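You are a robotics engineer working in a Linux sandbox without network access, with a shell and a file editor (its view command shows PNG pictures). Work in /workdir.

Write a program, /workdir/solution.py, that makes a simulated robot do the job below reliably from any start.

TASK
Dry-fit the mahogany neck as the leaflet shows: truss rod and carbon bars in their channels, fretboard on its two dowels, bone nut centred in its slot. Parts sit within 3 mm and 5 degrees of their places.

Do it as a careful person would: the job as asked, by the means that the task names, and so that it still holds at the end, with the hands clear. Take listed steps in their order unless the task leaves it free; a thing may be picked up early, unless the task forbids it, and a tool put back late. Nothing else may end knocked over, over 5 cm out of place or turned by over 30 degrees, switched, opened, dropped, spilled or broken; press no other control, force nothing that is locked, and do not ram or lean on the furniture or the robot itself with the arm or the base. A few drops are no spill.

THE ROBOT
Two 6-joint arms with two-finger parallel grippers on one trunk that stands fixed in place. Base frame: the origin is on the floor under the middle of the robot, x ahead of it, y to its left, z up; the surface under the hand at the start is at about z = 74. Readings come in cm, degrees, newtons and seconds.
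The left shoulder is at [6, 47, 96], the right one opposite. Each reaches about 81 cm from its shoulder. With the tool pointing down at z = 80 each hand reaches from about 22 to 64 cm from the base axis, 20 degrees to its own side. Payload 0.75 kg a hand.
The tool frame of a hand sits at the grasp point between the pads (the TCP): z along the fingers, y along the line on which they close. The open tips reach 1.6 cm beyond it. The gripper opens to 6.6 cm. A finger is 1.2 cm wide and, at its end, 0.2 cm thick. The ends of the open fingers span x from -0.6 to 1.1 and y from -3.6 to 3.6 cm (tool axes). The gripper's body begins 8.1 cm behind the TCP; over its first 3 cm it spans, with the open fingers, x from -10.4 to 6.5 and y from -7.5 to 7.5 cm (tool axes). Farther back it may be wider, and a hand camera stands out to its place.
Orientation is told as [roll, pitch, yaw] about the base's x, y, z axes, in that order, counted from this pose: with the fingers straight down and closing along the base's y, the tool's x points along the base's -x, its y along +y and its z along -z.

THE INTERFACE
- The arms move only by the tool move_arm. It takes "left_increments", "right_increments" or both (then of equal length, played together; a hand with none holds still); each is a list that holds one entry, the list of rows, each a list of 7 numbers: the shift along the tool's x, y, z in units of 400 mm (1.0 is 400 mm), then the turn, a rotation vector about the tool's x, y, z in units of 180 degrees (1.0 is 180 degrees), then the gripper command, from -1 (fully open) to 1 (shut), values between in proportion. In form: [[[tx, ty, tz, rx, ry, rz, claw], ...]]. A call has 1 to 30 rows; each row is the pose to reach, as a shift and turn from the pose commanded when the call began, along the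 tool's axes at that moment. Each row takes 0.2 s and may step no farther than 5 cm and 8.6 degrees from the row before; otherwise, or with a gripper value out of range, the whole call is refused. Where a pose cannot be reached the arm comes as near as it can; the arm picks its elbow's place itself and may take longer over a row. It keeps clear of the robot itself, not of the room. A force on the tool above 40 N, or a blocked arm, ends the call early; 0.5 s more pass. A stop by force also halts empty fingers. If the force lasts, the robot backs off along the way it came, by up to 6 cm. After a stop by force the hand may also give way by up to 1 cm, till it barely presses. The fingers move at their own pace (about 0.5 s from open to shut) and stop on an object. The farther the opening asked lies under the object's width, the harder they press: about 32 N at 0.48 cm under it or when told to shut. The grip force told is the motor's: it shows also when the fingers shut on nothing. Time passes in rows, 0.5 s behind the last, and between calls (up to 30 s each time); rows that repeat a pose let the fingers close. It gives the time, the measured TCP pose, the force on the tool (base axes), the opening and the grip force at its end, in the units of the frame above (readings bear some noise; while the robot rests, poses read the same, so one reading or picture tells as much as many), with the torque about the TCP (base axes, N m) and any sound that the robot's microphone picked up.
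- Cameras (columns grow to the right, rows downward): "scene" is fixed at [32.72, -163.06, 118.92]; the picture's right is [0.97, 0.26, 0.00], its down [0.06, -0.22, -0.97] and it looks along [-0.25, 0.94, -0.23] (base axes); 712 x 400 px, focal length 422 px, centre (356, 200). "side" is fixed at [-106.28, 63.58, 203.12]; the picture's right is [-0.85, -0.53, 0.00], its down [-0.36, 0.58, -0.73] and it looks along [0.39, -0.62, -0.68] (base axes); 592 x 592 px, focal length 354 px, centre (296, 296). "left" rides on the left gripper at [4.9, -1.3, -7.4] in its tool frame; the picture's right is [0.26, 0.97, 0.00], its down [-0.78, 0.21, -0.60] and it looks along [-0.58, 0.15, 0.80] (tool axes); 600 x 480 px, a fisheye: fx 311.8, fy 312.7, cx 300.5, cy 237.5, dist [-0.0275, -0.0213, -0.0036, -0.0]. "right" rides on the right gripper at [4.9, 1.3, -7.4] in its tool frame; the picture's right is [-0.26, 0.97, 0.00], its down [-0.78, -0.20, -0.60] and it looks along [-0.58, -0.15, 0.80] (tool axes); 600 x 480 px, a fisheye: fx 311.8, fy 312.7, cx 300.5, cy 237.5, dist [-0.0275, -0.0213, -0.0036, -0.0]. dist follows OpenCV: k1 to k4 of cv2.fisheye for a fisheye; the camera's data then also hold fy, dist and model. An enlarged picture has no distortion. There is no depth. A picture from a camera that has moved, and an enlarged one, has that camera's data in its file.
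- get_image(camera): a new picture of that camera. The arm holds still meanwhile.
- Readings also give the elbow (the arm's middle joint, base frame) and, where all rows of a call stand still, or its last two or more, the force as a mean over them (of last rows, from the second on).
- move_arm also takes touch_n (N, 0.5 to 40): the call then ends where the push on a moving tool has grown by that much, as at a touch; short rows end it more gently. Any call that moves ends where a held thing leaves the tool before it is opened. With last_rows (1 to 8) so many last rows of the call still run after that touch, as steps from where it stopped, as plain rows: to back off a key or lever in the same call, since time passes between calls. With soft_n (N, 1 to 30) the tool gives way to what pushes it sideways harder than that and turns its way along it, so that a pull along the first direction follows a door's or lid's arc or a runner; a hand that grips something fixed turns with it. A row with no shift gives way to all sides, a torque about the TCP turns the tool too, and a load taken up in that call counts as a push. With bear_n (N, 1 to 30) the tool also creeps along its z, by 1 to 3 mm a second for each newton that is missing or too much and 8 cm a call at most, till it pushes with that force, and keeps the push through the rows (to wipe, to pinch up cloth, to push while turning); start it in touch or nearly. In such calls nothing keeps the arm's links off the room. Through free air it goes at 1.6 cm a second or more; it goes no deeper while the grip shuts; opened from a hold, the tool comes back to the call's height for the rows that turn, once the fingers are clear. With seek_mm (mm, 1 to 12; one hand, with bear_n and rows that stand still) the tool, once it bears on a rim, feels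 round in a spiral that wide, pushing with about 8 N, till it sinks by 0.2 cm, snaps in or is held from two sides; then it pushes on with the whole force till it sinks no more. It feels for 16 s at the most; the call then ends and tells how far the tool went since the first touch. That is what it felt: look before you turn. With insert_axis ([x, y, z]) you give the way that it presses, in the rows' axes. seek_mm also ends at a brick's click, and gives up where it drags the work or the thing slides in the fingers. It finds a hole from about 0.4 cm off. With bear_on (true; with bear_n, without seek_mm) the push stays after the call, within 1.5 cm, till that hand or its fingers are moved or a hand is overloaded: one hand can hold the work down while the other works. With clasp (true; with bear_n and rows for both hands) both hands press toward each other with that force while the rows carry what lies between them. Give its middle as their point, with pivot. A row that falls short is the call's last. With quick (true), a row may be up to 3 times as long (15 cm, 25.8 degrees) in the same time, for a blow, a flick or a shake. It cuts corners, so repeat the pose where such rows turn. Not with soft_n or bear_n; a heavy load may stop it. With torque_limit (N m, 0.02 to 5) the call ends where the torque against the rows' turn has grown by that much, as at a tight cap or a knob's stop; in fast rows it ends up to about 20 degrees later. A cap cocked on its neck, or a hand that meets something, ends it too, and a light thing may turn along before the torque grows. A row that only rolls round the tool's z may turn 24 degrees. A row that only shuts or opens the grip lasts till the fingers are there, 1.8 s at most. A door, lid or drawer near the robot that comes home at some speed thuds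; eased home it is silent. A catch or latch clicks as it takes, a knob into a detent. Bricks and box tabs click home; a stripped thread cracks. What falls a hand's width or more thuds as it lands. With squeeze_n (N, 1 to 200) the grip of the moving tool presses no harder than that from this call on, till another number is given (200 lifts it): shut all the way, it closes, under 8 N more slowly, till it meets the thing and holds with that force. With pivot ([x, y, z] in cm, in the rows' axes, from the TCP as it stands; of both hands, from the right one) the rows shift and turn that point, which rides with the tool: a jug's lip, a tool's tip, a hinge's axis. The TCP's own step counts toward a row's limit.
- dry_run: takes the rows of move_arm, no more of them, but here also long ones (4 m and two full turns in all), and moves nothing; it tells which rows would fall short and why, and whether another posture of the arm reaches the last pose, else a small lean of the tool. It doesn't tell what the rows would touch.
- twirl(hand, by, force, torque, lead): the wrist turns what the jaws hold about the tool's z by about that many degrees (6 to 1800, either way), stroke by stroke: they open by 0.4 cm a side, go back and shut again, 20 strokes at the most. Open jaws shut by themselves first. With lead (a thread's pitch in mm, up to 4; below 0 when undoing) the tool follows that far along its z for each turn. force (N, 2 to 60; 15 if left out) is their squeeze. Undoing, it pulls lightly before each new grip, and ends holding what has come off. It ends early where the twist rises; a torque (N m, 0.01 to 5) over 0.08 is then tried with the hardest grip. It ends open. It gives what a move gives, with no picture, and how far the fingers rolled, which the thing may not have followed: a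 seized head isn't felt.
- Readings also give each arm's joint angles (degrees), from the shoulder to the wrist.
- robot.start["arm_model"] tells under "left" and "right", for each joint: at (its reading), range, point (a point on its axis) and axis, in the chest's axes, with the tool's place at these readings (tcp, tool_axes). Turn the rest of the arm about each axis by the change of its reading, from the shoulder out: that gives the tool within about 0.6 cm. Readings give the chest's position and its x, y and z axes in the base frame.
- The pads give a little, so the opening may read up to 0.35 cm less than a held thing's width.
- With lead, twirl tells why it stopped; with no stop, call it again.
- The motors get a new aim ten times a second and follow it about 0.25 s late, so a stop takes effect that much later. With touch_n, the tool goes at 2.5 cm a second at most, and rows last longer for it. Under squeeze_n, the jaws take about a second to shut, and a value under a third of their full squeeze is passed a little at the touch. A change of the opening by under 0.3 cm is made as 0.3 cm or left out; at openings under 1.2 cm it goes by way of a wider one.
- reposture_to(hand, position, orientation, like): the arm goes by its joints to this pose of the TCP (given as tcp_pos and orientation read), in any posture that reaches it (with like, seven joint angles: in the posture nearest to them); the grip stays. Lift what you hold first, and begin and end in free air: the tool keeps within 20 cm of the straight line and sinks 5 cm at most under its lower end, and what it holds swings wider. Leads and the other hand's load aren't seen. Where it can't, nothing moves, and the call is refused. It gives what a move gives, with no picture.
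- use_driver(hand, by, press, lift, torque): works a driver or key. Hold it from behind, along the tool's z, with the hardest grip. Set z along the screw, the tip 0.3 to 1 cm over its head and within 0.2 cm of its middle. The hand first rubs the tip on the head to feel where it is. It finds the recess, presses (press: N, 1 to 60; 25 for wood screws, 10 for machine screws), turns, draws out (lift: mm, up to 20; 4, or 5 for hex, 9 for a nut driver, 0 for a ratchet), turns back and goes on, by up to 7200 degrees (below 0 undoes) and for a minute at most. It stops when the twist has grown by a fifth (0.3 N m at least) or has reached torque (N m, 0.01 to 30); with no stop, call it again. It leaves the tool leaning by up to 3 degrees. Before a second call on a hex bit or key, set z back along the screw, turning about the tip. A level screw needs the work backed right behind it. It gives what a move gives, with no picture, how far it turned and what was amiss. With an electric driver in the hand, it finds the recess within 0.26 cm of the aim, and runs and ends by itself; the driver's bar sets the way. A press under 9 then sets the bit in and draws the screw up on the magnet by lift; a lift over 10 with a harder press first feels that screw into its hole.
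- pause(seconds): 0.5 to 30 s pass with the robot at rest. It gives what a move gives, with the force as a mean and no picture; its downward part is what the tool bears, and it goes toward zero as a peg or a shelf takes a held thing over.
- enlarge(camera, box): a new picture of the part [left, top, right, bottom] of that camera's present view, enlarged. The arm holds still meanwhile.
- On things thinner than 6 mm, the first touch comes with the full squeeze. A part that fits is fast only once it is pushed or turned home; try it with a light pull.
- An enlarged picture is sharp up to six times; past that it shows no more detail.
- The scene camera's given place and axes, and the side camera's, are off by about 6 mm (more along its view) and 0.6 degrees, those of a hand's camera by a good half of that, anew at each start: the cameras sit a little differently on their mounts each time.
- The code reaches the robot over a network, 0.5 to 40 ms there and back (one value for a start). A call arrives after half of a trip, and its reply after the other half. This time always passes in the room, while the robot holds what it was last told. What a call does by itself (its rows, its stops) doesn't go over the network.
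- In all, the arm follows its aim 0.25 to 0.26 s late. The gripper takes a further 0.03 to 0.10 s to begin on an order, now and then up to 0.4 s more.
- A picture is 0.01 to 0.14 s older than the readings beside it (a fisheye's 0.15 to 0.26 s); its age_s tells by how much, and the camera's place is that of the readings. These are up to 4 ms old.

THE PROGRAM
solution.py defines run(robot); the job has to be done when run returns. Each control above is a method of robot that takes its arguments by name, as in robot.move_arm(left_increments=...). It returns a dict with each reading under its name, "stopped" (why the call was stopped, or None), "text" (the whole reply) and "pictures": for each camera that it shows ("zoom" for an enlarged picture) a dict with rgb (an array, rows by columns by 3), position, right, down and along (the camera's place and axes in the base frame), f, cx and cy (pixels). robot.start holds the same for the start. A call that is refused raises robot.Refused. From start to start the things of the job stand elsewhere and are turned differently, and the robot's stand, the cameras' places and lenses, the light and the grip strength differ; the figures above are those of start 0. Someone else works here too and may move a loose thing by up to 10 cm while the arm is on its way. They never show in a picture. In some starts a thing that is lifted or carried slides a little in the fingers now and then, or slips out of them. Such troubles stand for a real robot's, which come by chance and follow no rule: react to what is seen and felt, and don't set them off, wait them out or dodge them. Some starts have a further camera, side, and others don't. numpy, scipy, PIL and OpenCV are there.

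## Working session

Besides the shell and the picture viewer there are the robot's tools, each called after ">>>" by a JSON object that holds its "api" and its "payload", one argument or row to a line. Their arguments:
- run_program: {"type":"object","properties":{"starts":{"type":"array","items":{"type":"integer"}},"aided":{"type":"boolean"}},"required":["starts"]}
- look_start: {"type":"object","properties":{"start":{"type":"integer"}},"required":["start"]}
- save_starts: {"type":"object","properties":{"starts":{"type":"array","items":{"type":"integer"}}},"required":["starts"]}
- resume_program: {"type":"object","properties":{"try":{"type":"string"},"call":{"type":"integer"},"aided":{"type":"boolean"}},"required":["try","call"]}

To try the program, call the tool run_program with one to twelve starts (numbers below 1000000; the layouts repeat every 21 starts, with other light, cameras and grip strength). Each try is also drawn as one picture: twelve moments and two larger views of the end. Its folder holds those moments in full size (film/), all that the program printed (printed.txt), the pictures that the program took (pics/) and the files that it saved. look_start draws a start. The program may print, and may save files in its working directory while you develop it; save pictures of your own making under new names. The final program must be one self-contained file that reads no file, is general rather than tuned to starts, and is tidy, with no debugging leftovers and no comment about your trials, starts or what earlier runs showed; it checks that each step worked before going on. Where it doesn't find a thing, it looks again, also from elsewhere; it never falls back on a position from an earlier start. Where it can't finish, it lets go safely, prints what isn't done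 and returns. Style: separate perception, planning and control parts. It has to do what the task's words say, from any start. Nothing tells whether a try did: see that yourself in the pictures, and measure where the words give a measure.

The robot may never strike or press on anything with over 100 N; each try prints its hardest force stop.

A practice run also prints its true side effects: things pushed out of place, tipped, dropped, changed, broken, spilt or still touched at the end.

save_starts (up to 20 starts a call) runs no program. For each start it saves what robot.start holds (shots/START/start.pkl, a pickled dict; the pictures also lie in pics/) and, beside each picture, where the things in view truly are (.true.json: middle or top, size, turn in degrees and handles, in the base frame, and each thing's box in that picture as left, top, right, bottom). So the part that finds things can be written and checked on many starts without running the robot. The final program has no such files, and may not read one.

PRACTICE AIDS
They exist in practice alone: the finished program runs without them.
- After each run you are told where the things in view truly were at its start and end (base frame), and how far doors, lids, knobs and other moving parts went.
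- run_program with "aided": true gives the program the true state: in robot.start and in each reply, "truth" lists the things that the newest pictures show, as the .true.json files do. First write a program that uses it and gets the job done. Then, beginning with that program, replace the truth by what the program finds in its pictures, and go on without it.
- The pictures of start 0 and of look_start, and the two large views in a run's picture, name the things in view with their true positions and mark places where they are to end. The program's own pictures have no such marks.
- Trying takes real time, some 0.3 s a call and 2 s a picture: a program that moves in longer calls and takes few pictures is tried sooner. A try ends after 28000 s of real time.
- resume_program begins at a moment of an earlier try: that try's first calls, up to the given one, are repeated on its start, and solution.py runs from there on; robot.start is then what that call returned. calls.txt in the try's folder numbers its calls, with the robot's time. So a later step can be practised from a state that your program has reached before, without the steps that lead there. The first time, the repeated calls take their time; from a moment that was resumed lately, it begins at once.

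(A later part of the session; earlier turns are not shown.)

```bash
cd /workdir && cat src/60_control.py
```

```text
# ======================================================================================================
# Control: moves a hand in spite of its soft, sticky joints, and takes its pictures
# ======================================================================================================
class Hand:
    """One arm with its gripper and camera. Each joint has some play from friction, a sag, and a stiffness in N cm."""
    PLAY = np.array([0.22, 0.75, 0.4, 0.2, 0.12, 0.25]) * DEG
    SAG = np.array([0, -0.55, 0.2, 0, -0.2, 0]) * DEG
    STIFFNESS = np.array([10, 28, 23, 3, 11, 2]) * 1000.0

    def __init__(self, robot, side):
        start = robot.start
        self.robot, self.side = robot, side
        self.linkage = Linkage(start["arm_model"][side], np.array(start["chest position"]))
        self.calibration = Calibration(self.linkage, np.eye(4))
        self.read(start)
        self.command = self.linkage.forward(self.q)
        self.claw = -1.0
        self.bias, self.adrift, self.stopped = self.SAG, False, False
        self.held, self.busy, self.partner = None, False, None
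        self.told_mount = inverse(self.command) @ View(start["pictures"][side]).reported
        self.mount = self.told_mount

    def read(self, reply):
        """Takes the joint angles from a reply, refined by its finer reading of the pose."""
        side = self.side
        self.angles = list(reply[f"{side}_joint angles"])
        q = np.array(self.angles)[JOINTS] * DEG * self.linkage.signs
        turned = Rotation.from_euler("xyz", reply[f"{side}_orientation"], degrees=True).as_matrix()
        told, tool = pose(reply[f"{side}_tcp_pos"], turned @ np.diag([-1.0, 1, -1])), self.linkage.forward(q)
        weights = 1 / spread(0.008, 0.04)
        slopes = np.vstack([self.linkage.jacobian(q) * weights[:, None], np.eye(6) * weights[-1]])
        misses = np.r_[twist_between(tool, told, origin(tool)) * weights, np.zeros(6)]
        self.q = q + np.linalg.lstsq(slopes, misses, rcond=None)[0]
        self.opening, self.squeeze = reply[f"{side}_grip_width"], reply[f"{side}_grasp_force"]

    @property
    def tool(self):
        return self.calibration.tool(self.q)

    def send(self, commands, claws=None, **limit):
        """Plays commanded poses (base frame), with rows put in where a step would be too long.

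        The elbow always stays a little bent. A stop is a setback, unless a limit on the force is given.
        """
        rows, last = [], self.command
        q = self.linkage.inverse(np.array([last, *commands]))
        commands = self.linkage.forward(bent(q[1:], min(17 * DEG, q[0, 2])))
        for command, claw in zip(commands, [self.claw] * len(commands) if claws is None else claws):
            rows += [(step, claw) for step in between(last, command, 4.5, 8 * DEG)]
            last = command
        for first in range(0, len(rows), 30):
            poses, grips = zip(*rows[first:first + 30])
            steps = inverse(self.command) @ np.array(poses)
            table = np.column_stack([origin(steps) / 40, rotvec(steps[:, :3, :3]) / np.pi, grips])
            reply = self.robot.move_arm(**{f"{self.side}_increments": [table.tolist()]}, **limit)
            self.command, self.claw = poses[-1], grips[-1]
            self.read(reply)
            self.partner.read(reply)
            halt = reply["stopped"] or next((key for key in reply if "out of reach" in key), None)
            if halt:
                self.note("halt", self, reply)
                self.command, self.adrift, self.stopped = self.linkage.forward(self.q), True, True
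                if limit:
                    return
                raise Trouble(f"the {self.side} arm stopped: {halt}")

    def follow(self, path, free=True):
        """Moves through joint readings, leading each joint by its sag and its friction."""
        commands, last, heading = [], self.q, np.zeros(6)
        for q in path:
            heading = np.clip(heading + (q - last) / (0.15 * DEG), -1, 1)
            commands.append(bent(q + self.bias + heading * self.PLAY, 18 * DEG))
            last = q
        self.send(self.linkage.forward(np.array(commands)))
        if free and self.adrift:
            self.command, self.adrift = self.linkage.forward(commands[-1] + self.q - path[-1]), False
        elif free:
            self.bias = self.bias + np.clip(path[-1] - self.q, -DEG, DEG) * 0.7

    def start_afresh(self, q):
        """Goes to a posture close by, with the fingers down, by an absolute order: a stop leaves the commanded pose in doubt."""
        command = self.linkage.forward(q)
        with suppress(self.robot.Refused):
            self.read(self.robot.reposture_to(hand=self.side, position=origin(command).tolist(), orientation=[0, 0, 0],
                                              like=self.angles))
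            self.command, self.bias, self.adrift, self.stopped = command, self.SAG, False, False

    def glide(self, goal, step=1.5, pivot=None, free=True):
        """Moves the tool in a straight line."""
        self.follow(self.calibration.joints(between(self.tool, goal, step, 4 * DEG, pivot)), free)

    def rise(self, height, up=Z):
        """Draws the tool back in a straight line, slowly at first, as far as the arm can follow."""
        steps = np.minimum(np.cumsum(np.minimum(0.15 * 2.0 ** np.arange(16), 1.5)), height)
        path = self.calibration.joints(shifted(self.tool, np.outer(np.unique(steps), up)))
        self.follow(path, free=False)

    def nudge(self, shifts, **limit):
        """Plays plain shifts from the present command; unlike turns, they leave the wrist's joints at rest."""
        self.send(shifted(self.command, np.array(shifts) @ self.calibration.mounting()[:3, :3]), **limit)

    def slide(self, shift):
        """Nudges the tool on till it has truly moved by a small shift."""
        goal, way = origin(self.tool) + shift, unit(shift)
        for _ in range(5 + int(norm(shift) / 0.2)):
            rest = (goal - origin(self.tool)) @ way
            if rest < 0.06:
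                return
            self.nudge(np.outer((0.5, 1), min(rest, 0.25) * way))

    def push(self, depth, force):
        """Goes straight down, by no more than the depth, till it pushes with the force."""
        self.nudge(np.outer(np.linspace(0, depth, 26)[1:], -Z), touch_n=force)

    def sink(self, spot, depth, across, sway, most, gate=0.0):
        """Wiggles a spot of the tool down from free air by a depth, and returns how far it got.

        While it sticks, the push grows up to the most, but only once it has sunk past the gate. Soft joints would turn
        a plain shift into a slanting push, so each one is led by as much as it gives under a straight one, and what
        drift is left is steered against.
        """
        axes, linkage = self.calibration.mounting()[:3, :3], self.linkage
        lever = (spot - origin(self.tool)) @ axes
        give = linkage.jacobian(self.q).T @ np.r_[-Z, np.cross(lever, -Z)] / self.STIFFNESS
        local, aim, force = point(inverse(self.tool), spot), self.command, 0.0
        self.nudge(np.outer(np.arange(1, 6) * 0.1, -Z))
        sunk, steering = spot[2] - point(self.tool, local)[2], 0 * Z
        while sunk < depth - 0.1 and force <= (most if sunk > gate else 3):
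            drift = (point(self.tool, local) - spot) * (1, 1, 0)
            steering = np.clip(steering - 0.7 * (drift - np.clip(drift, -0.05, 0.05)), -0.4, 0.4)
            loaded = linkage.forward(linkage.inverse(shifted(aim, (steering - sunk * Z) @ axes)) + force * give)
            self.send(shifted(loaded, wiggle(across, min(0.3, depth - sunk + 0.05), sway) @ axes), touch_n=40)
            before, sunk = sunk, spot[2] - point(self.tool, local)[2]
            self.note("sank", force, point(self.tool, local) - spot)
            force += (sunk < before + 0.06 or sunk <= gate) * (3 + 0.3 * force)
        self.send([shifted(aim, (steering - sunk * Z) @ axes)] * 2)
        return sunk

    def settle(self, marks, targets, slack, up=Z, tries=36, first=1):
        """Lands again and again in the same way, correcting its aim ever less, till points of the tool meet their targets."""
        back = self.calibration.mounting()[:3, :3].T
        aside = back.T @ np.cross(Z, unit(origin(self.command) - self.linkage.shoulder))
        path = np.array([rise * up - off * aside for rise, off in
                         ((1.2, 0.1), (2.4, 0.6), (2.4, 0.6), (1.6, 0.3), (0.8, 0), (0.4, 0), (0.2, 0), (0, 0))])
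        last = np.zeros(6)
        for attempt in range(tries):
            tool = self.tool
            misses = (targets - carry(tool, marks)) / slack
            self.note("land", attempt, misses * slack)
            if attempt >= first and abs(misses).max() < 1 + 0.07 * attempt:
                return
            slopes = point_slopes(carry(tool, marks) - origin(tool)) / np.ravel(slack)[:, None]
            damping = np.diag(spread(1.0, 0.25) ** -2)
            twist = np.linalg.solve(slopes.T @ slopes + damping, slopes.T @ misses.ravel())
            far = abs(misses * slack).max() > 0.7 and (slopes @ twist) @ (slopes @ last) > 0
            twist = last = twist * (1 if attempt < 2 or far else max(0.3, 1 / attempt))
            aim = twisted(self.command, (twist.reshape(2, 3) @ back.T).ravel(), origin(self.command))
            self.send(shifted(aim, path @ back.T))
        raise Trouble(f"the {self.side} hand does not come to its place")

    def note(self, *what):
        pass

    def rest(self):
        self.send([self.command] * 2)

    def grip(self, opening):
        claw = float(np.clip(1 - 2 * opening / FULL_OPENING, -1, 1))
        if claw != self.claw:
            self.send([self.command] * 4, [claw] * 4)

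    def picture(self, box=None):
        """A view, placed by the calibration; with a box, an enlarged one."""
        reply = self.robot.enlarge(camera=self.side, box=box) if box else self.robot.get_image(camera=self.side)
        view = View(reply["pictures"]["zoom" if box else self.side])
        view.q = self.q = self.linkage.inverse(view.reported @ inverse(self.told_mount))
        view.fingers = [solid.at(inverse(self.mount)) for solid in finger_solids(self.opening)]
        view.place = self.calibration.tool(view.q) @ self.mount
        return view

    def zoom(self, wide, spot, radius):
        """Enlarges the part of the wide view that shows so many cm around a spot."""
        half = float(np.clip(radius * wide.focal / norm(spot - wide.eye), 50, 150))
        centre = np.clip(wide.pixels(spot), half, (wide.width - half, wide.height - half))
        return self.picture([*map(float, centre - half), *map(float, centre + half)])
```

```bash
cd /workdir && cat src/20_models.py
```

```text
# ======================================================================================================
# Models: the shapes of the neck, the parts and the gripper, and the edges that a camera can see on them
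# ======================================================================================================
# A contrast holds weights on log red, green and blue; the weighted sum is higher on an edge's inner side.
LIGHT = np.array([0.55, 0.4, 0.05])
DARK = -LIGHT
SOOT = np.array([-1.0, 0.0, 0.8])
BLUE = np.array([-0.6, 0.0, 0.6])
PALE = np.array([-1.0, 0.0, 1.1])
ANY = np.zeros(3)
BLACK, AZURE, WHITE, BROWN = range(4)
EDGE = np.dtype([("point", float, 3), ("tangent", float, 3), ("inward", float, 3), ("contrast", float, 3),
                 ("faces", float, (2, 3)), ("spacing", float)])


def edge_samples(points, tangent, inward, contrast, faces, spacing):
    samples = np.zeros(len(points), EDGE)
    for name, value in zip(EDGE.names, (points, tangent, inward, contrast, faces, spacing)):
        samples[name] = value
    return samples


def line(start, end, inward, contrast, faces=(Z, -Z)):
    """Samples of a straight edge, each with the spacing at which it is needed.

    The edge shows where just one of its two faces looks at the camera; by default it always does.
    """
    start, way = np.array(start, float), np.subtract(end, start)
    count = 2 ** int(np.ceil(np.log2(max(norm(way) / 0.2, 4 if norm(way) > 0.3 else 2))))
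    index = np.arange(1, count)
    spacing = np.maximum(norm(way), 1.5) * (index & -index) / count
    return edge_samples(start + np.outer(index / count, way), unit(way), inward, contrast, faces, spacing)


def ring(centre, radius, contrast):
    index = np.arange(1, 17)
    out = turn(index * np.pi / 8, Z) @ X
    return edge_samples(centre + radius * out, np.cross(Z, out), -out, contrast, (Z, -Z), 0.3 * (index & -index))


def rectangle(xs, ys, z, contrast):
    corners = np.array([(xs[i], ys[j], z) for i, j in ((0, 0), (1, 0), (1, 1), (0, 1))])
    return np.concatenate([line(a, b, unit(corners.mean(axis=0) - (a + b) / 2), contrast)
                           for a, b in zip(corners, np.roll(corners, -1, axis=0))])


def silhouette(solid, contrast):
    return np.concatenate([line(a, b, -unit(faces.sum(axis=0)), contrast, faces) for a, b, faces in solid.ridges()])


def creases(solid):
    """The edges between two faces that are both in sight."""
    return np.concatenate([line(a, b, unit(faces[0] - faces[1]), ANY, faces * [[1], [-1]]) for a, b, faces in solid.ridges()])


def mirrored(edges):
    """The edges together with their mirror image in x."""
    twin = edges.copy()
    for name in ("point", "tangent", "inward", "faces"):
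        twin[name][..., 0] *= -1
    return np.concatenate([edges, twin])


def probes(colour, weight, xs, ys, zs=(0,)):
    """Points at which a colour speaks for a shape (weight above 0) or against it: x, y, z, colour, weight."""
    points = np.array(list(itertools.product(xs, ys, zs)), float)
    return np.column_stack([points, np.tile((colour, weight / len(points)), (len(points), 1))])


def streak(colour, start, end, flank, z=0):
    """Probes for a coloured line along y with none of that colour beside it or beyond its ends."""
    along, beyond = np.linspace(start + 0.2, end - 0.2, int(np.clip((end - start) * 4, 6, 90))), (0.6, 0.9, 1.2)
    return np.vstack([probes(colour, 1, [0], along, [z]), probes(colour, -0.8, (-flank, flank), along, [z]),
                      probes(colour, -0.4, [0], [*np.subtract(start, beyond), *np.add(end, beyond)], [z])])


@dataclass(eq=False)
class Shape:
    """A rigid thing, with its stances: each way in which it can lie, and the probes for it as it lies so.

    Its outline may look too wide or too narrow by its fuzz, and is sampled a gap of pixels apart.
    If it has a tint, that contrast is high just inside its ends.
    """
    solids: list
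    edges: np.ndarray
    stances: list = ()
    axis: np.ndarray = field(default_factory=lambda: Y)
    fuzz: float = 0.04
    gap: float = 9.0
    tint: np.ndarray = None

    @property
    def corners(self):
        return np.vstack([solid.corners for solid in self.solids])

    @property
    def size(self):
        return np.ptp(self.corners, axis=0)

    @cached_property
    def wires(self):
        return np.vstack([solid.wires(min(0.7, self.size.max() / 8)) for solid in self.solids])

    def solids_at(self, place):
        return [solid.at(place) for solid in self.solids]


NECK_TOP, HEAD_TOP, JIG_TOP, CLAMP_TOP = 3.1, 2.34, 0.89, 2.03
HEEL, NUT_SLOT = -32.05, (14.96, 15.59)
NECK_OUTLINE = ((2.9, HEEL), (2.15, 16.35))
HEAD_OUTLINE = ((2.2, 16.35), (2.34, 17.14), (3.715, 19.88), (3.15, 30.3), (1.5, 32.05))
ROD_CHANNEL_END, POCKET_END = 11.02, -28.76
BAR_CHANNEL_X, BAR_CHANNEL_Y = 1.15, (-26.65, 9.52)
DOWEL_HOLES = ((1.25, -29.21), (1.25, 13.15))
TUNER_HOLES = tuple(itertools.product((-2.01, 2.01), (21.375, 25.2, 29.03)))
CLAMPS = (((2.835, 4.275), (-27.08, -23.06)), ((2.28, 3.735), (7.92, 11.93)), ((-4.275, -2.835), (-27.08, -23.06)),
          ((-3.735, -2.28), (7.92, 11.93)), ((-2.19, 2.19), (-33.41, HEEL)), ((-1.5, 1.5), (32.07, 33.8)))
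BENCH_X, BENCH_Y = (-23.5, 40.0), (-39.0, 36.0)


def neck_shape():
    jig = box((-5, 5), (-34.04, 34.04), (0, JIG_TOP))
    solids = [jig, slab(NECK_OUTLINE, (JIG_TOP, NECK_TOP)), slab(HEAD_OUTLINE[1:], (JIG_TOP, HEAD_TOP))]
    solids += [box(xs, ys, (JIG_TOP, CLAMP_TOP)) for xs, ys in CLAMPS]
    rim = NECK_TOP - 0.02
    half = [line((*NECK_OUTLINE[0], rim), (*NECK_OUTLINE[1], rim), -X, LIGHT),
            line((0.525, HEEL, rim), (0.525, POCKET_END, rim), X, LIGHT),
            line((0.335, POCKET_END, rim), (0.335, ROD_CHANNEL_END, rim), X, LIGHT),
            line((0.525, HEEL, rim), (2.9, HEEL, rim), Y, ANY),
            rectangle((BAR_CHANNEL_X - 0.295, BAR_CHANNEL_X + 0.295), BAR_CHANNEL_Y, rim, DARK)]
    half += [line((*a, HEAD_TOP), (*b, HEAD_TOP), -X, LIGHT) for a, b in zip(HEAD_OUTLINE[1:3], HEAD_OUTLINE[2:4])]
    edges = [mirrored(np.concatenate(half)), silhouette(jig, DARK),
             line((-0.335, ROD_CHANNEL_END, rim), (0.335, ROD_CHANNEL_END, rim), Y, LIGHT)]
    edges += [line((-2, y, rim), (2, y, rim), side * Y, LIGHT) for y, side in zip((*NUT_SLOT, 16.35), (-1, 1, -1))]
    edges += [rectangle(xs, ys, CLAMP_TOP - 0.02, LIGHT) for xs, ys in CLAMPS]
    edges += [ring((*hole, rim), 0.32, DARK) for hole in DOWEL_HOLES]
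    edges += [ring((*hole, HEAD_TOP), 0.49, DARK) for hole in TUNER_HOLES]
    return Shape(solids, np.concatenate(edges), fuzz=0.001)


def plain_shape(solid, contrast, marks):
    return Shape([solid], silhouette(solid, contrast), [(UPRIGHT, marks)])


def rod_shape(width, height):
    """Only the blue sleeve has edges to go by: the metal ends mirror what is around them."""
    sleeve, x, z = (-16.75, 20.0), width / 2, height / 2
    body, brass = stick(width, sleeve, height, 0.1), cylinder(0.45, (-21.4, -18.4), Y)
    ends = [stick(width, ys, height, 0.1) for ys in ((-18.4, sleeve[0]), (sleeve[1], 21.4))]
    edges = silhouette(body, BLUE)
    edges = [edges[abs(edges["tangent"] @ Y) > 0.9]]
    for y, inward in zip(sleeve, (Y, -Y)):
        edges.append(line((0.03 - x, y, z), (x - 0.03, y, z), inward, BLUE, (Z, 0 * Z)))
        edges.append(mirrored(line((x, y, 0.05 - z), (x, y, z - 0.05), inward, BLUE, (X, 0 * X))))
    marks = np.vstack([streak(AZURE, *sleeve, 0.9), probes(BROWN, 0.2, [0], np.linspace(-21, -18.8, 8))])
    return Shape([body, *ends, brass], np.concatenate(edges), [(UPRIGHT, marks)], tint=BLUE)


BOARD_LENGTH, SCALE_LENGTH, DOTS_X = 47.0, 63.6, 1.22
BOARD_Y = NUT_SLOT[0] - BOARD_LENGTH / 2


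def board_half_width(y):
    return np.interp(y, (-BOARD_LENGTH / 2, BOARD_LENGTH / 2), (2.9, 2.15))


def board_shape():
    body = slab([(board_half_width(y), y) for y in (-BOARD_LENGTH / 2, BOARD_LENGTH / 2)], (-0.3, 0.3))
    frets = BOARD_LENGTH / 2 - SCALE_LENGTH * (1 - 2 ** (-np.arange(23) / 12))
    fields = (frets[:-1] + frets[1:]) / 2
    dots = fields[[2, 4, 6, 8, 11, 14, 16, 18]]
    edges = [silhouette(body, ANY), ring((0.22, fields[11], 0.3), 0.29, DARK)]
    edges += [ring((x, y - BOARD_Y, 0.3), 0.35, DARK) for x, y in DOWEL_HOLES]
    edges += [ring((DOTS_X, y, 0.3), 0.29, DARK) for y in dots]
    for y, side in itertools.product(frets[1:], (-1, 1)):
        edges.append(line((-2, y + side * 0.045, 0.3), (2, y + side * 0.045, 0.3), -side * Y, DARK))
    marks = [probes(BLACK, 1.3, [DOTS_X], dots, [0.3]), probes(BLACK, -1.3, [DOTS_X], [*(dots - 1), *(dots + 1)], [0.3])]
    return Shape([body], np.concatenate(edges), [(UPRIGHT, np.vstack(marks))])


def rest_shape(half_width, spans, top):
    """Two cross bars on a low spine."""
    bars = [box((-half_width, half_width), ys, (0, top)) for ys in (spans, np.negative(spans))]
    across, middle = np.linspace(-half_width + 0.4, half_width - 0.4, 20), np.mean(spans)
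    along = np.linspace(2 - middle, middle - 2, 12)
    marks = [probes(BROWN, 1, across, (-middle, middle), [1.2]),
             probes(BROWN, -1, across, np.outer((-1, 1), (middle - 2, middle + 2)).ravel(), [1.2]),
             probes(BROWN, 0.6, (-0.8, 0.8), along, [0.6]), probes(BROWN, -0.6, (-1.6, 1.6), along, [0.6])]
    solids = [*bars, box((-1.1, 1.1), (-middle, middle), (0, 0.65))]
    return Shape(solids, np.concatenate([silhouette(solid, -BLUE) for solid in solids]), [(UPRIGHT, np.vstack(marks))])


def block_shape():
    inner, outer = np.linspace(-4, 4, 9), (-5.3, 5.3)
    marks = [probes(BROWN, 1, inner, inner, [0.6]), probes(BROWN, -0.5, inner, outer, [0.6]),
             probes(BROWN, -0.5, outer, inner, [0.6])]
    return plain_shape(box((-4.5, 4.5), (-4.5, 4.5), (-1, 1)), -BLUE, np.vstack(marks))


def dowel_shape():
    heights = (-0.6, -0.2, 0.2, 0.6)
    marks = [probes(BLACK, 1, [0], [0], heights), probes(BLACK, -0.6, (-0.8, 0.8), [0], heights),
             probes(BLACK, -0.6, [0], (-0.8, 0.8), heights), probes(BLACK, -0.3, [0], [0], (1.6, 2.0))]
    body = Solid(np.vstack([cylinder(0.3, (-0.825, 0.825), Z).corners, cylinder(0.225, (-0.9, 0.9), Z).corners]))
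    stances = [(UPRIGHT, np.vstack(marks)), (turn(np.pi / 2, X), streak(BLACK, -0.9, 0.9, 0.9))]
    return Shape([body], silhouette(body, SOOT), stances, Z, gap=4.5)


def nut_shape():
    body = box((-0.25, 0.25), (-2.15, 2.15), (-0.6, 0.6))
    stances = [(attitude, streak(WHITE, -2.15, 2.15, 1.2, top)) for attitude, top in ((UPRIGHT, 0.5), (turn(np.pi / 2, Y), 0.2))]
    return Shape([body], np.concatenate([silhouette(body, PALE), creases(body)]), stances, gap=6)


NECK, BOARD, DOWEL, NUT, BLOCK = neck_shape(), board_shape(), dowel_shape(), nut_shape(), block_shape()
ROD, LYING_ROD = rod_shape(0.6, 0.9), rod_shape(0.9, 0.6)
BAR = plain_shape(stick(0.5, (-18, 18), 0.6, 0.04), SOOT, streak(BLACK, -18, 18, 0.8))
BARE_NECK = Shape(NECK.solids, NECK.edges[(NECK.edges["point"][:, 2] > CLAMP_TOP) | (abs(NECK.edges["tangent"] @ Y) > 0.7)],
                  fuzz=NECK.fuzz)
NECK_SURROUND = Shape(NECK.solids, NECK.edges[(NECK.edges["point"][:, 2] < CLAMP_TOP) | (NECK.edges["point"][:, 1] > 17)],
                      fuzz=NECK.fuzz)
BOARD_SPAN = 14.0
ROD_REST, BOARD_REST = rest_shape(5.6, (12, 14), 1.6), rest_shape(3.45, (BOARD_SPAN - 0.8, BOARD_SPAN + 0.8), 1.4)

BENCH = box((-100, 100), (-100, 100), (-5, 0))
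HARDWARE_TRAY = [box((-20, 16), (-70, BENCH_Y[0]), (0, 2)), box((-20, 16), (-70, -40.5), (0, 4.5))]


def leaflet_solid(ends):
    """The standing leaflet, from the two ends of its foot."""
    along = unit(ends[1] - ends[0])
    back = np.cross(along, Z)
    return Solid([end + side * 1.5 * along + depth * back + z * Z for end, side in zip(ends, (-1, 1))
                  for depth, z in ((-0.3, 0), (10.5, 27.5), (15, 27.5), (22, 0))])


# The robot's own deck, in the base frame.
DECK = box((-30, 16.5), (-62, 62), (75, 84.5))

# The gripper, in its tool frame. The fingers are given shut, the one on the side of +y.
TIP_X, TIP_Z, FULL_OPENING = (-0.16, 0.85), 1.6, 6.6
TIP = np.array([np.mean(TIP_X), 0, TIP_Z])
FINGER = (Solid([(x, y, z) for xs, ys, z in ((TIP_X, (0, 0.16), TIP_Z), ((-1.55, 1.7), (0.33, 2.0), -2.6))
                 for x in xs for y in ys]),
          Solid([(x, y, z) for xs, ys, z in (((-1.55, 1.7), (0.33, 2.0), -2.6), ((-2.3, 2.9), (0.5, 2.7), -4.6),
                                             ((-3.2, 2.6), (0.8, 2.9), -8.1)) for x in xs for y in ys]))
PALM = (box((-3.2, 2.6), (-7.5, 7.5), (-11, -8.1)), box((-3.8, 3.8), (-3.8, 3.8), (-21, -11)),
        box((-10.4, -3), (-2.6, 2.6), (-14.5, -9.5)))
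LENS_HOUSING = box((2.6, 6.5), (-2.8, 2.8), (-10.5, -7.0))
OTHER_SIDE = pose(rotation=np.diag([1.0, -1, 1]))


def finger_places(opening):
    return pose((0, opening / 2, 0)), OTHER_SIDE @ pose((0, opening / 2, 0))


def finger_solids(opening):
    return [solid.at(place) for place in finger_places(opening) for solid in FINGER]


def fingertip_edges(opening):
    """The outline that the hand's own camera sees of both fingertips."""
    edges = []
    for side in (-1, 1):
        back, front = (np.array([x, side * opening / 2, TIP_Z]) for x in TIP_X)
        outer = front + (0, side * 0.162, 0)
        edges += [line(back, front, side * Y, DARK), line(front, outer, -X, DARK),
                  line(outer, outer + (0.22, side * 0.553, -1.2), -side * Y - X, DARK),
                  line(back, back + (-0.495, side * 0.125, -1.5), side * Y, DARK)]
    return np.concatenate(edges)
```

```bash
cd /workdir && cat src/30_perception.py
```

```text
# ======================================================================================================
# Perception: fits the models' edges to pictures, and searches pictures for the neck and the parts
# ======================================================================================================
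class View:
    """One picture, with its lens, its camera's place and the bodies that hide something in it.

    Its doubt is the covariance of that place, for twists about the frame's origin. The fingers are in the camera's frame.
    """

    def __init__(self, picture):
        self.picture = picture
        self.height, self.width = picture["rgb"].shape[:2]
        self.focal = picture["f"]
        self.reported = frame(picture["position"], picture["right"], picture["down"], picture["along"])
        self.place = self.reported
        self.doubt = np.zeros((6, 6))
        self.q = None
        self.fingers = []
        self.screens = []

    @property
    def eye(self):
        return origin(self.place)

    def pixels(self, points):
        local = (points - self.eye) @ self.place[:3, :3]
        lens = self.picture
        if lens.get("model") == "fisheye":
            radius = np.maximum(norm(local[..., :2]), 1e-9)
            angle = np.arctan2(radius, local[..., 2])
            bent = angle * np.polyval([*lens["dist"][::-1], 1], np.minimum(angle, 1.2) ** 2)
            flat = local[..., :2] * (bent / radius)[..., None] * (lens["f"], lens["fy"])
        else:
            flat = local[..., :2] / np.maximum(local[..., 2:], 1e-3) * lens["f"]
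        return flat + (lens["cx"] - 0.5, lens["cy"] - 0.5)

    def shows(self, points, margin=4, beyond=0.0):
        """Tells which points lie in the picture and behind no body, with no finger up to so far beyond them."""
        pixels, sight = self.pixels(points), unit(points - self.eye)
        seen = np.all((pixels > margin) & (pixels < (self.width - margin, self.height - margin)), axis=-1)
        seen &= sight @ self.place[:3, 2] > 0.55
        for finger in self.fingers:
            seen[seen] = ~finger.at(self.place).hides(self.eye, (points + beyond * sight)[seen], 0.04)
        for solid in self.screens:
            seen[seen] = ~solid.hides(self.eye, points[seen], -0.05)
        return seen

    def colours(self, pixels, blur=0.6):
        image = cv2.GaussianBlur(self.picture["rgb"].astype(np.float32), (0, 0), blur)
        grid = pixels.reshape(len(pixels), -1, 2).astype(np.float32)
        colours = cv2.remap(image, grid, None, cv2.INTER_LINEAR, borderMode=cv2.BORDER_REPLICATE)
        return colours.reshape(*pixels.shape[:-1], 3)


def log_colour(colours):
    return np.log(colours + 15)


def placed(edges, place):
    moved = edges.copy()
    moved["point"] = carry(place, edges["point"])
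    for name in ("tangent", "inward", "faces"):
        moved[name] = edges[name] @ place[:3, :3].T
    return moved


def visible_edges(view, shape, place):
    """The samples of a shape that a view should show."""
    eye = point(inverse(place), view.eye)
    edges = shape.edges[shape.edges["spacing"] * view.focal >= shape.gap * norm(shape.edges["point"] - eye)]
    sight = unit(edges["point"] - eye)
    facing = dot(edges["faces"], sight[:, None]) < 0
    edges = edges[(facing[:, 0] != facing[:, 1]) & (abs(dot(sight, edges["tangent"])) < 0.97)]
    edges = edges[view.shows(carry(place, edges["point"]), beyond=4)]
    for solid in shape.solids:
        edges = edges[~solid.hides(eye, edges["point"], -0.04)]
    return edges


@dataclass
class Matches:
    """Model points, each with the plane through the camera and the picture edge found for it."""
    points: np.ndarray
    eyes: np.ndarray
    normals: np.ndarray
    pixel: np.ndarray
    found: np.ndarray
    crosswise: np.ndarray

    def misses(self, place):
        return dot(carry(place, self.points) - self.eyes, self.normals)

    def slopes(self, place, pivot):
        return np.hstack([self.normals, np.cross(carry(place, self.points) - pivot, self.normals)])


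def match_edges(view, shape, place, reach):
    """Looks for the picture's edge within reach (cm) to either side of each visible sample."""
    local = visible_edges(view, shape, place)
    if len(local) == 0:
        return Matches(*np.zeros((3, 0, 3)), np.zeros(0), *np.zeros((2, 0), bool))
    edges = placed(local, place)
    points, sight = edges["point"], edges["point"] - view.eye
    across = unit(np.cross(sight, edges["tangent"]))
    across *= np.where(dot(across, edges["inward"]) < 0, -1, 1)[:, None]
    pixels = view.pixels(points)
    pixel = norm(sight) / view.focal
    slope = (view.pixels(points + pixel[:, None] * across) - pixels)
    span = np.clip(reach / pixel, 2.5, 60)
    step = max(0.6, span.max() / 30)
    offsets = step * np.arange(-int(span.max() / step) - 5, int(span.max() / step) + 6)
    profile = view.colours(pixels[:, None] + offsets[:, None] * slope[:, None], max(0.6, step))
    change = gaussian_filter1d(log_colour(profile), 1.7, axis=1, order=1) * 5
    strength = np.where(edges["contrast"].any(axis=1)[:, None], dot(change, edges["contrast"][:, None]),
                        0.6 * norm(change))
    peaks = (strength >= np.roll(strength, 1, 1)) & (strength > np.roll(strength, -1, 1)) & (strength > 0.07)
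    peaks &= abs(offsets) <= span[:, None]
    crosswise = abs(local["tangent"] @ shape.axis) < 0.7
    if shape.tint is not None:
        peaks[crosswise] &= maximum_filter1d(log_colour(profile[crosswise]) @ shape.tint, 7, axis=1, origin=-3) > 0.1
    merit = peaks * np.sqrt(abs(strength)) * np.exp(-(offsets / span[:, None]) ** 2)
    rows, best = np.arange(len(points))[:, None], merit.argmax(axis=1).clip(5, len(offsets) - 6)[:, None]
    window = best + np.arange(-4, 5)
    rise = gaussian_filter1d(profile, 1.0, axis=1, order=1)
    weight = np.maximum(dot(rise[rows, window], rise[rows, best]), 0) ** 2 + 1e-9
    offset = dot(weight, offsets[window]) / weight.sum(axis=1)
    normals = unit(np.cross(sight + (offset * pixel)[:, None] * across, edges["tangent"]))
    normals *= np.sign(dot(normals, across))[:, None]
    return Matches(local["point"], np.tile(view.eye, (len(points), 1)), normals, pixel, peaks.any(axis=1), crosswise)


@dataclass
class Fit:
    """A pose, what the pictures tell about it (for twists about the pivot), and how well they bear it out."""
    place: np.ndarray
    information: np.ndarray
    support: float = 0.0
    count: int = 0
    cross_support: float = 0.0
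    cross_count: int = 0
    on_its_side: bool = False

    @property
    def quality(self):
        """The share of edges that fit, lowered where the few edges across the shape's length do not."""
        return min(self.support, (self.cross_support * self.cross_count + 4) / (self.cross_count + 4) + 0.25)

    @property
    def merit(self):
        """Ranks fits to the same pictures: edges that fit count for it, the others against it."""
        return (self.support - 0.3) * self.count + 4 * (self.cross_support - 0.15) * self.cross_count


def fit_shape(views, shape, guess, doubt, reaches, pivot=None):
    """Moves a shape from its guessed pose onto the pictures' edges, searching ever nearer.

    The doubt is the guess's six standard deviations or its covariance. Each view may have its own small
    errors: a twist, and an outline too wide or too narrow.
    """
    if not views:
        return Fit(guess, np.zeros((6, 6)))
    pivot = origin(guess) if pivot is None else pivot
    least = np.diag(spread(shape.fuzz * (0.3 + abs(guess[0, 3]) / 10), 0.001) ** 2)
    prior = block_diag(np.diag(doubt ** -2.0) if doubt.ndim == 1 else np.linalg.inv(doubt),
                       *(block_diag(np.linalg.inv(repivoted(view.doubt, pivot) + least), shape.fuzz ** -2) for view in views))
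    place, errors = guess, np.zeros((len(views), 7))
    for reach in reaches:
        groups = [match_edges(view, shape, twisted(place, error[:6], pivot), reach) for view, error in zip(views, errors)]
        matches = Matches(*(np.concatenate(column) for column in zip(*(vars(group).values() for group in groups))))
        if len(matches.points) == 0:
            return Fit(guess, np.zeros((6, 6)))
        by_error = block_diag(*(np.column_stack([group.slopes(place, pivot), -np.ones(len(group.points))]) for group in groups))
        noise, cross = np.hypot(0.4 * matches.pixel, 0.012), matches.crosswise
        share = np.minimum(0.5, 40 / np.where(cross, cross.sum(), (~cross).sum()))
        for shrink in (0.6, 0.4, 0.25, 0.2):
            misses = matches.misses(place) + by_error @ errors.ravel()
            weights = matches.found * share / (np.maximum(noise, reach * shrink) ** 2 + misses ** 2)
            slopes = np.hstack([matches.slopes(place, pivot), by_error])
            information = slopes.T @ (weights[:, None] * slopes) + prior
            pull = slopes.T @ (weights * misses) + prior @ np.r_[twist_between(guess, place, pivot), errors.ravel()]
            step = -np.linalg.solve(information, pull)
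            place, errors = twisted(place, step[:6], pivot), errors + step[6:].reshape(-1, 7)
    close = matches.found & (abs(matches.misses(place) + by_error @ errors.ravel()) < 3 * noise)
    return Fit(place, np.linalg.inv(np.linalg.inv(information)[:6, :6]) - prior[:6, :6], close.mean(), len(close),
               close[cross].sum() / max(cross.sum(), 1), cross.sum())


def fit_loose(views, kind, guess):
    """Fits a loose part as it usually lies, unless it is clear that the fretboard leans or the truss rod is on its side."""
    fit = fit_shape(views, kind.shape, guess, kind.doubt, narrowing(0.4))
    if kind is BOARD_KIND:
        level = fit_shape(views, BOARD, pose(origin(fit.place), levelled(fit.place)), spread(0.3, (0.1, 0.1, 1)), narrowing(0.4))
        leaning = fit_shape(views, BOARD, fit.place, spread(0.3, (4, 8, 1)), narrowing(0.9))
        leaning = leaning if leaning.quality > fit.quality + 0.04 else fit
        return leaning if leaning.quality > level.quality + 0.08 else level
    if kind is ROD_KIND and fit.quality < 0.85:
        lying = fit_shape(views, LYING_ROD, fit.place, kind.doubt, narrowing(0.4))
        return replace(lying, on_its_side=True) if lying.quality > fit.quality + 0.1 else fit
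    return fit


def narrowing(reach):
    """Search widths that shrink from the given one."""
    return [*np.geomspace(reach, 0.06, int(np.log(reach / 0.06) / 0.5) + 2), 0.06]


def plane_grid(xs, ys, z, cell):
    x, y = np.meshgrid(np.arange(*xs, cell), np.arange(*ys, cell), indexing="ij")
    return np.stack([x, y, np.full_like(x, z)], axis=-1)


def search_neck(view, guess, shift, yaws, pitches, cell):
    """Correlates the neck's edges with a picture laid flat; returns the neck's pose as that view has it."""
    eye, camera = point(inverse(guess), view.eye), view.place
    view.place = inverse(guess) @ camera
    edges = NECK.edges[NECK.edges["spacing"] >= cell]
    facing = dot(edges["faces"], (edges["point"] - eye)[:, None]) < 0
    edges = edges[(facing[:, 0] != facing[:, 1]) & ~NECK.solids[1].hides(eye, edges["point"], -0.04)]
    flat = eye + (edges["point"] - eye) * ((NECK_TOP - eye[2]) / (edges["point"][:, 2:] - eye[2]))
    low, high = flat.min(axis=0)[:2] - cell, flat.max(axis=0)[:2] + cell
    template = np.zeros((*np.ceil((high - low) / cell).astype(int), 2), np.float32)
    np.add.at(template, tuple(np.round((flat[:, :2] - low) / cell).astype(int).T),
              unit(edges["inward"][:, :2]) * (1, 3) * np.sign(edges["contrast"][:, :1]))
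    grid = plane_grid((low[0] - shift, high[0] + shift), (low[1] - shift, high[1] + shift), NECK_TOP, cell)
    clear = finger_free(view).astype(np.float32)
    start, best = view.place, (-np.inf, None)
    for yaw, pitch in itertools.product(yaws, pitches):
        view.place = twisted(start, (0, 0, 0, pitch * DEG, 0, yaw * DEG), eye)
        pixels = view.pixels(grid).astype(np.float32)
        light = cv2.GaussianBlur(log_colour(view.colours(pixels)) @ np.float32(LIGHT), (0, 0), 1.2)
        slope = np.stack(np.gradient(light), axis=-1)
        slope *= (cv2.remap(clear, pixels, None, cv2.INTER_NEAREST) / (norm(slope) + 0.03))[..., None]
        _, score, _, corner = cv2.minMaxLoc(cv2.matchTemplate(slope, template, cv2.TM_CCORR))
        if score > best[0]:
            best = score, shifted(view.place, (shift - corner[1] * cell, shift - corner[0] * cell, 0))
    view.place = camera
    return camera @ inverse(best[1])


def finger_free(view):
    """A mask of the picture that is 0 on the hand's own fingers and at the dark rim of the lens."""
    dark = (cv2.GaussianBlur(view.picture["rgb"], (0, 0), 1.5).max(axis=2) < 80).astype(np.uint8)
    disc = cv2.getStructuringElement(cv2.MORPH_ELLIPSE, (19, 19))
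    large = cv2.dilate(cv2.morphologyEx(dark, cv2.MORPH_OPEN, disc), disc) & dark
    return 1 - cv2.dilate(large, np.ones((9, 9), np.uint8))


def ramp(values, low, high):
    return np.clip((values - low) / (high - low), 0, 1)


def on_bench(points, margin):
    return (points[..., 0] > BENCH_X[0] + margin) & (points[..., 1] < BENCH_Y[1] - margin)


def colour_classes(view):
    """How black, azure, white and brown each pixel is, judged against the bench's wood; None if that is not seen.

    Black is what is much darker than its near surroundings, which holds in shade and in glare alike.
    """
    bench = plane_grid((BENCH_X[0] + 1, 16), (BENCH_Y[0] + 1, BENCH_Y[1] - 1), 0, 0.7).reshape(-1, 3)
    bench = bench[view.shows(bench)]
    if len(bench) < 60:
        return None
    wood = np.median(log_colour(view.colours(view.pixels(bench)[None]))[0], axis=0)
    colour = log_colour(cv2.GaussianBlur(view.picture["rgb"].astype(np.float32), (0, 0), 0.7)) - np.float32(wood)
    light, cool = colour[..., 0], colour[..., 2] - colour[..., 0]
    dip = cv2.morphologyEx(light, cv2.MORPH_BLACKHAT, np.ones((int(0.03 * view.focal) * 2 + 1,) * 2))
    neutral = ramp(cool, 0.95, 0.75)
    return np.stack([ramp(dip, 0.3, 0.65) * ramp(cool, -0.1, 0.08) * neutral, ramp(cool, 0.7, 1.0),
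                     ramp(cool, 0.1, 0.24) * ramp(light, -0.6, -0.4) * neutral, ramp(cool, -0.06, -0.18)], axis=-1)


class Chart:
    """The space just above the bench in cells, each with the share of views that see a colour there."""
    CELL, LEVEL = 0.2, 0.4
    LOW, HIGH = np.array([-25, -40, 0.2]), np.array([27, 38, 5.1])

    def __init__(self, views, sticks=()):
        """The sticks, given by their two ends, are left out of every picture."""
        coarse = plane_grid(*np.transpose([self.LOW[:2] + 0.5, self.HIGH[:2]]), 0, 1.0)
        self.levels = np.arange(self.LOW[2], self.HIGH[2], self.LEVEL)
        size = (5 * coarse.shape[1], 5 * coarse.shape[0])
        sums = np.zeros((len(self.levels), *size[::-1], 4), np.float32)
        self.cover = np.zeros(sums.shape[:-1], np.float32)
        for view in views:
            classes, clear = colour_classes(view), finger_free(view).astype(np.float32)
            for spot in (spot for ends in sticks for spot in np.linspace(*ends, 90)):
                if unit(spot - view.eye) @ view.place[:3, 2] > 0.5:
                    radius = 0.62 * view.focal / ((spot - view.eye) @ view.place[:3, 2]) + 1.5
                    cv2.circle(clear, view.pixels(spot).round().astype(int).tolist(), int(radius), 0, -1)
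            for level, z in enumerate(self.levels if classes is not None else ()):
                points = coarse + z * Z
                weight = ramp(norm(points - view.eye) ** 2 / view.focal / (view.eye[2] - z), 0.26, 0.12)
                weight *= on_bench(view.eye + (points - view.eye) * view.eye[2] / (view.eye[2] - z), 0.4)
                weight[weight > 0] *= view.shows(points[weight > 0])
                pixels = cv2.resize(view.pixels(points).astype(np.float32), size)
                weight = cv2.resize(weight.astype(np.float32), size) * cv2.remap(clear, pixels, None, cv2.INTER_NEAREST)
                sums[level] += cv2.remap(classes.astype(np.float32), pixels, None, cv2.INTER_LINEAR) * weight[..., None]
                self.cover[level] += weight
        self.shares = sums / (self.cover[..., None] + 0.6)

    def scores(self, stance, places):
        """How well the colours bear out a shape in one of its stances, at each of many poses."""
        attitude, marks = stance
        cells = (carry(places, marks[:, :3] @ attitude) - self.LOW) / (self.CELL, self.CELL, self.LEVEL) - (0.5, 0.5, 0)
        index = [cells[..., 2].clip(0), cells[..., 0], cells[..., 1], np.broadcast_to(marks[:, 3], cells.shape[:-1])]
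        return map_coordinates(self.shares, index, order=1) @ marks[:, 4]

    def score(self, shape, place):
        """The best score at a pose, or just above it for a shape that is sunk into the neck."""
        return max(self.scores(stance, shifted(place, np.outer((0, 0.5), Z))).max() for stance in shape.stances)

    def peaks(self, flat, marks, yaws, count):
        """The best (x, y, yaw) for probes on a flattened chart."""
        best, best_yaw = np.full(flat.shape[:2], -1.0), np.zeros(flat.shape[:2])
        for yaw in yaws:
            cells = np.round((marks[:, :3] @ turn(yaw, Z).T)[:, :2] / self.CELL).astype(int)
            half, score = abs(cells).max(axis=0), 0
            for colour in np.unique(marks[:, 3]):
                kernel, chosen = np.zeros(2 * half + 1, np.float32), marks[:, 3] == colour
                np.add.at(kernel, tuple((cells[chosen] + half).T), marks[chosen, 4])
                score = score + cv2.filter2D(flat[..., int(colour)], -1, kernel, borderType=cv2.BORDER_CONSTANT)
            best_yaw[score > best] = yaw
            best = np.maximum(best, score)
        cells = np.argwhere(best == maximum_filter(best, 7))
        cells = cells[np.argsort(-best[tuple(cells.T)])[:count]]
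        return [(*(self.LOW[:2] + (cell + 0.5) * self.CELL), best_yaw[tuple(cell)]) for cell in cells]

    def search(self, shape, yaws, tilts, count, solids):
        """Likely poses of a shape among the solids, as (score, pose), the best first."""
        found = []
        for attitude, marks in shape.stances:
            heights = marks[marks[:, 4] > 0, 2] - (shape.corners @ attitude.T)[:, 2].min()
            layers = uniform_filter1d(self.shares, 1 + round(np.ptp(heights) / self.LEVEL), axis=0)
            flats = layers.max(axis=0), layers[abs(self.levels - heights.mean() - 0.1).argmin()]
            for x, y, yaw in (peak for flat in flats for peak in self.peaks(flat, marks, yaws * DEG, count)):
                turned = turn(yaw, Z) @ turn(np.array(tilts) * DEG, X) @ attitude
                lowest = carry(pose(rotation=turned), shape.corners)[..., 2].min(axis=-1)
                lifts = np.arange(0, NECK_TOP + 0.7, 0.1)[:, None] - lowest
                places = pose((x, y, 0) + lifts[..., None] * Z, turned).reshape(-1, 4, 4)
                scores = self.scores((attitude, marks), places)
                possible = (i for i in np.argsort(-scores)[:30] if can_lie(shape, places[i], solids))
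                found += [(scores[i], places[i]) for i in itertools.islice(possible, 1)]
        found.sort(key=lambda entry: -entry[0])
        corners = [carry(place, shape.corners) for _, place in found]
        return [entry for i, entry in enumerate(found) if all(norm(corners[i] - better).max() > 0.35 for better in corners[:i])]

    def erase(self, solid):
        """Forgets the colours under and around a solid."""
        cells = plane_grid(*np.transpose([self.LOW[:2] + self.CELL / 2, self.HIGH[:2]]), self.LOW[2], self.CELL)
        self.shares[:, solid.distance(cells) < 1] = 0

    def leaflet(self):
        """The leaflet as an obstacle, from the large white patch behind the neck; None if there is none."""
        white = (self.shares[0, ..., WHITE] > 0.45).astype(np.uint8)
        white[:int((8 - self.LOW[0]) / self.CELL)] = 0
        count, labels, boxes, _ = cv2.connectedComponentsWithStats(cv2.morphologyEx(white, cv2.MORPH_OPEN, np.ones((7, 7))))
        if count < 2 or boxes[1:, cv2.CC_STAT_WIDTH].max() * self.CELL < 15:
            return None
        patch = labels == 1 + boxes[1:, cv2.CC_STAT_WIDTH].argmax()
        columns = np.flatnonzero(patch.any(axis=0))
        xs, ys = (self.LOW[:2] + np.column_stack([patch.argmax(axis=0)[columns], columns]) * self.CELL).T
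        slope, offset = siegelslopes(xs, ys)
        return leaflet_solid(np.array([(offset + slope * y, y, 0) for y in ys[[0, -1]]]))


def can_lie(shape, place, solids):
    """Tells whether a shape sticks in no solid. A small one has to touch one, while a long one may lie on unknown props."""
    gap = clearance(carry(place, shape.wires), [BENCH, *solids])
    return gap > -0.35 and (gap < 0.3 or shape.size.max() > 10) and clearance(origin(place), solids) > 0


def black_share(views, points):
    """The share of the points that are not seen to be coloured: on average over the sharp views, and in all of them at once."""
    seen, coloured = [], []
    for view in views:
        colour = log_colour(view.colours(view.pixels(points)[None]))[0]
        seen.append(view.shows(points, beyond=4) & (norm(points - view.eye) < 0.06 * view.focal))
        coloured.append(seen[-1] & (abs(colour[:, 2] - colour[:, 0]) > 0.33))
    return 1 - np.sum(coloured) / np.sum(seen) if np.any(seen) else 0.0, 1 - np.any(coloured, axis=0).mean()


def lies_flush(views, goal, within):
    """Tells whether a carbon bar fills its channel with neither end higher than so much.

    Its edges are no guide there, since they cannot be told from the many other edges along the neck.
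    """
    top = BAR.size[2] / 2
    for ys in (np.arange(-17, -8.0, 0.5), np.arange(17, 8.0, -0.5)):
        face, above = (carry(goal, list(itertools.product(xs, ys, [z]))) for xs, z in (([0], top), ((-0.18, 0.18), top + within)))
        if black_share(views, face)[0] < 0.6 or black_share(views, above)[1] > 0.7:
            return False
    return True


def near_views(views, shape, place, count=12):
    """The views that show a shape most sharply."""
    points = carry(place, shape.wires[::max(1, len(shape.wires) // 40)])
    worth = [view.shows(points).mean() * view.focal / norm(view.eye - origin(place)) for view in views]
    return [views[i] for i in np.argsort(worth)[::-1][:count] if worth[i] > 0]
```

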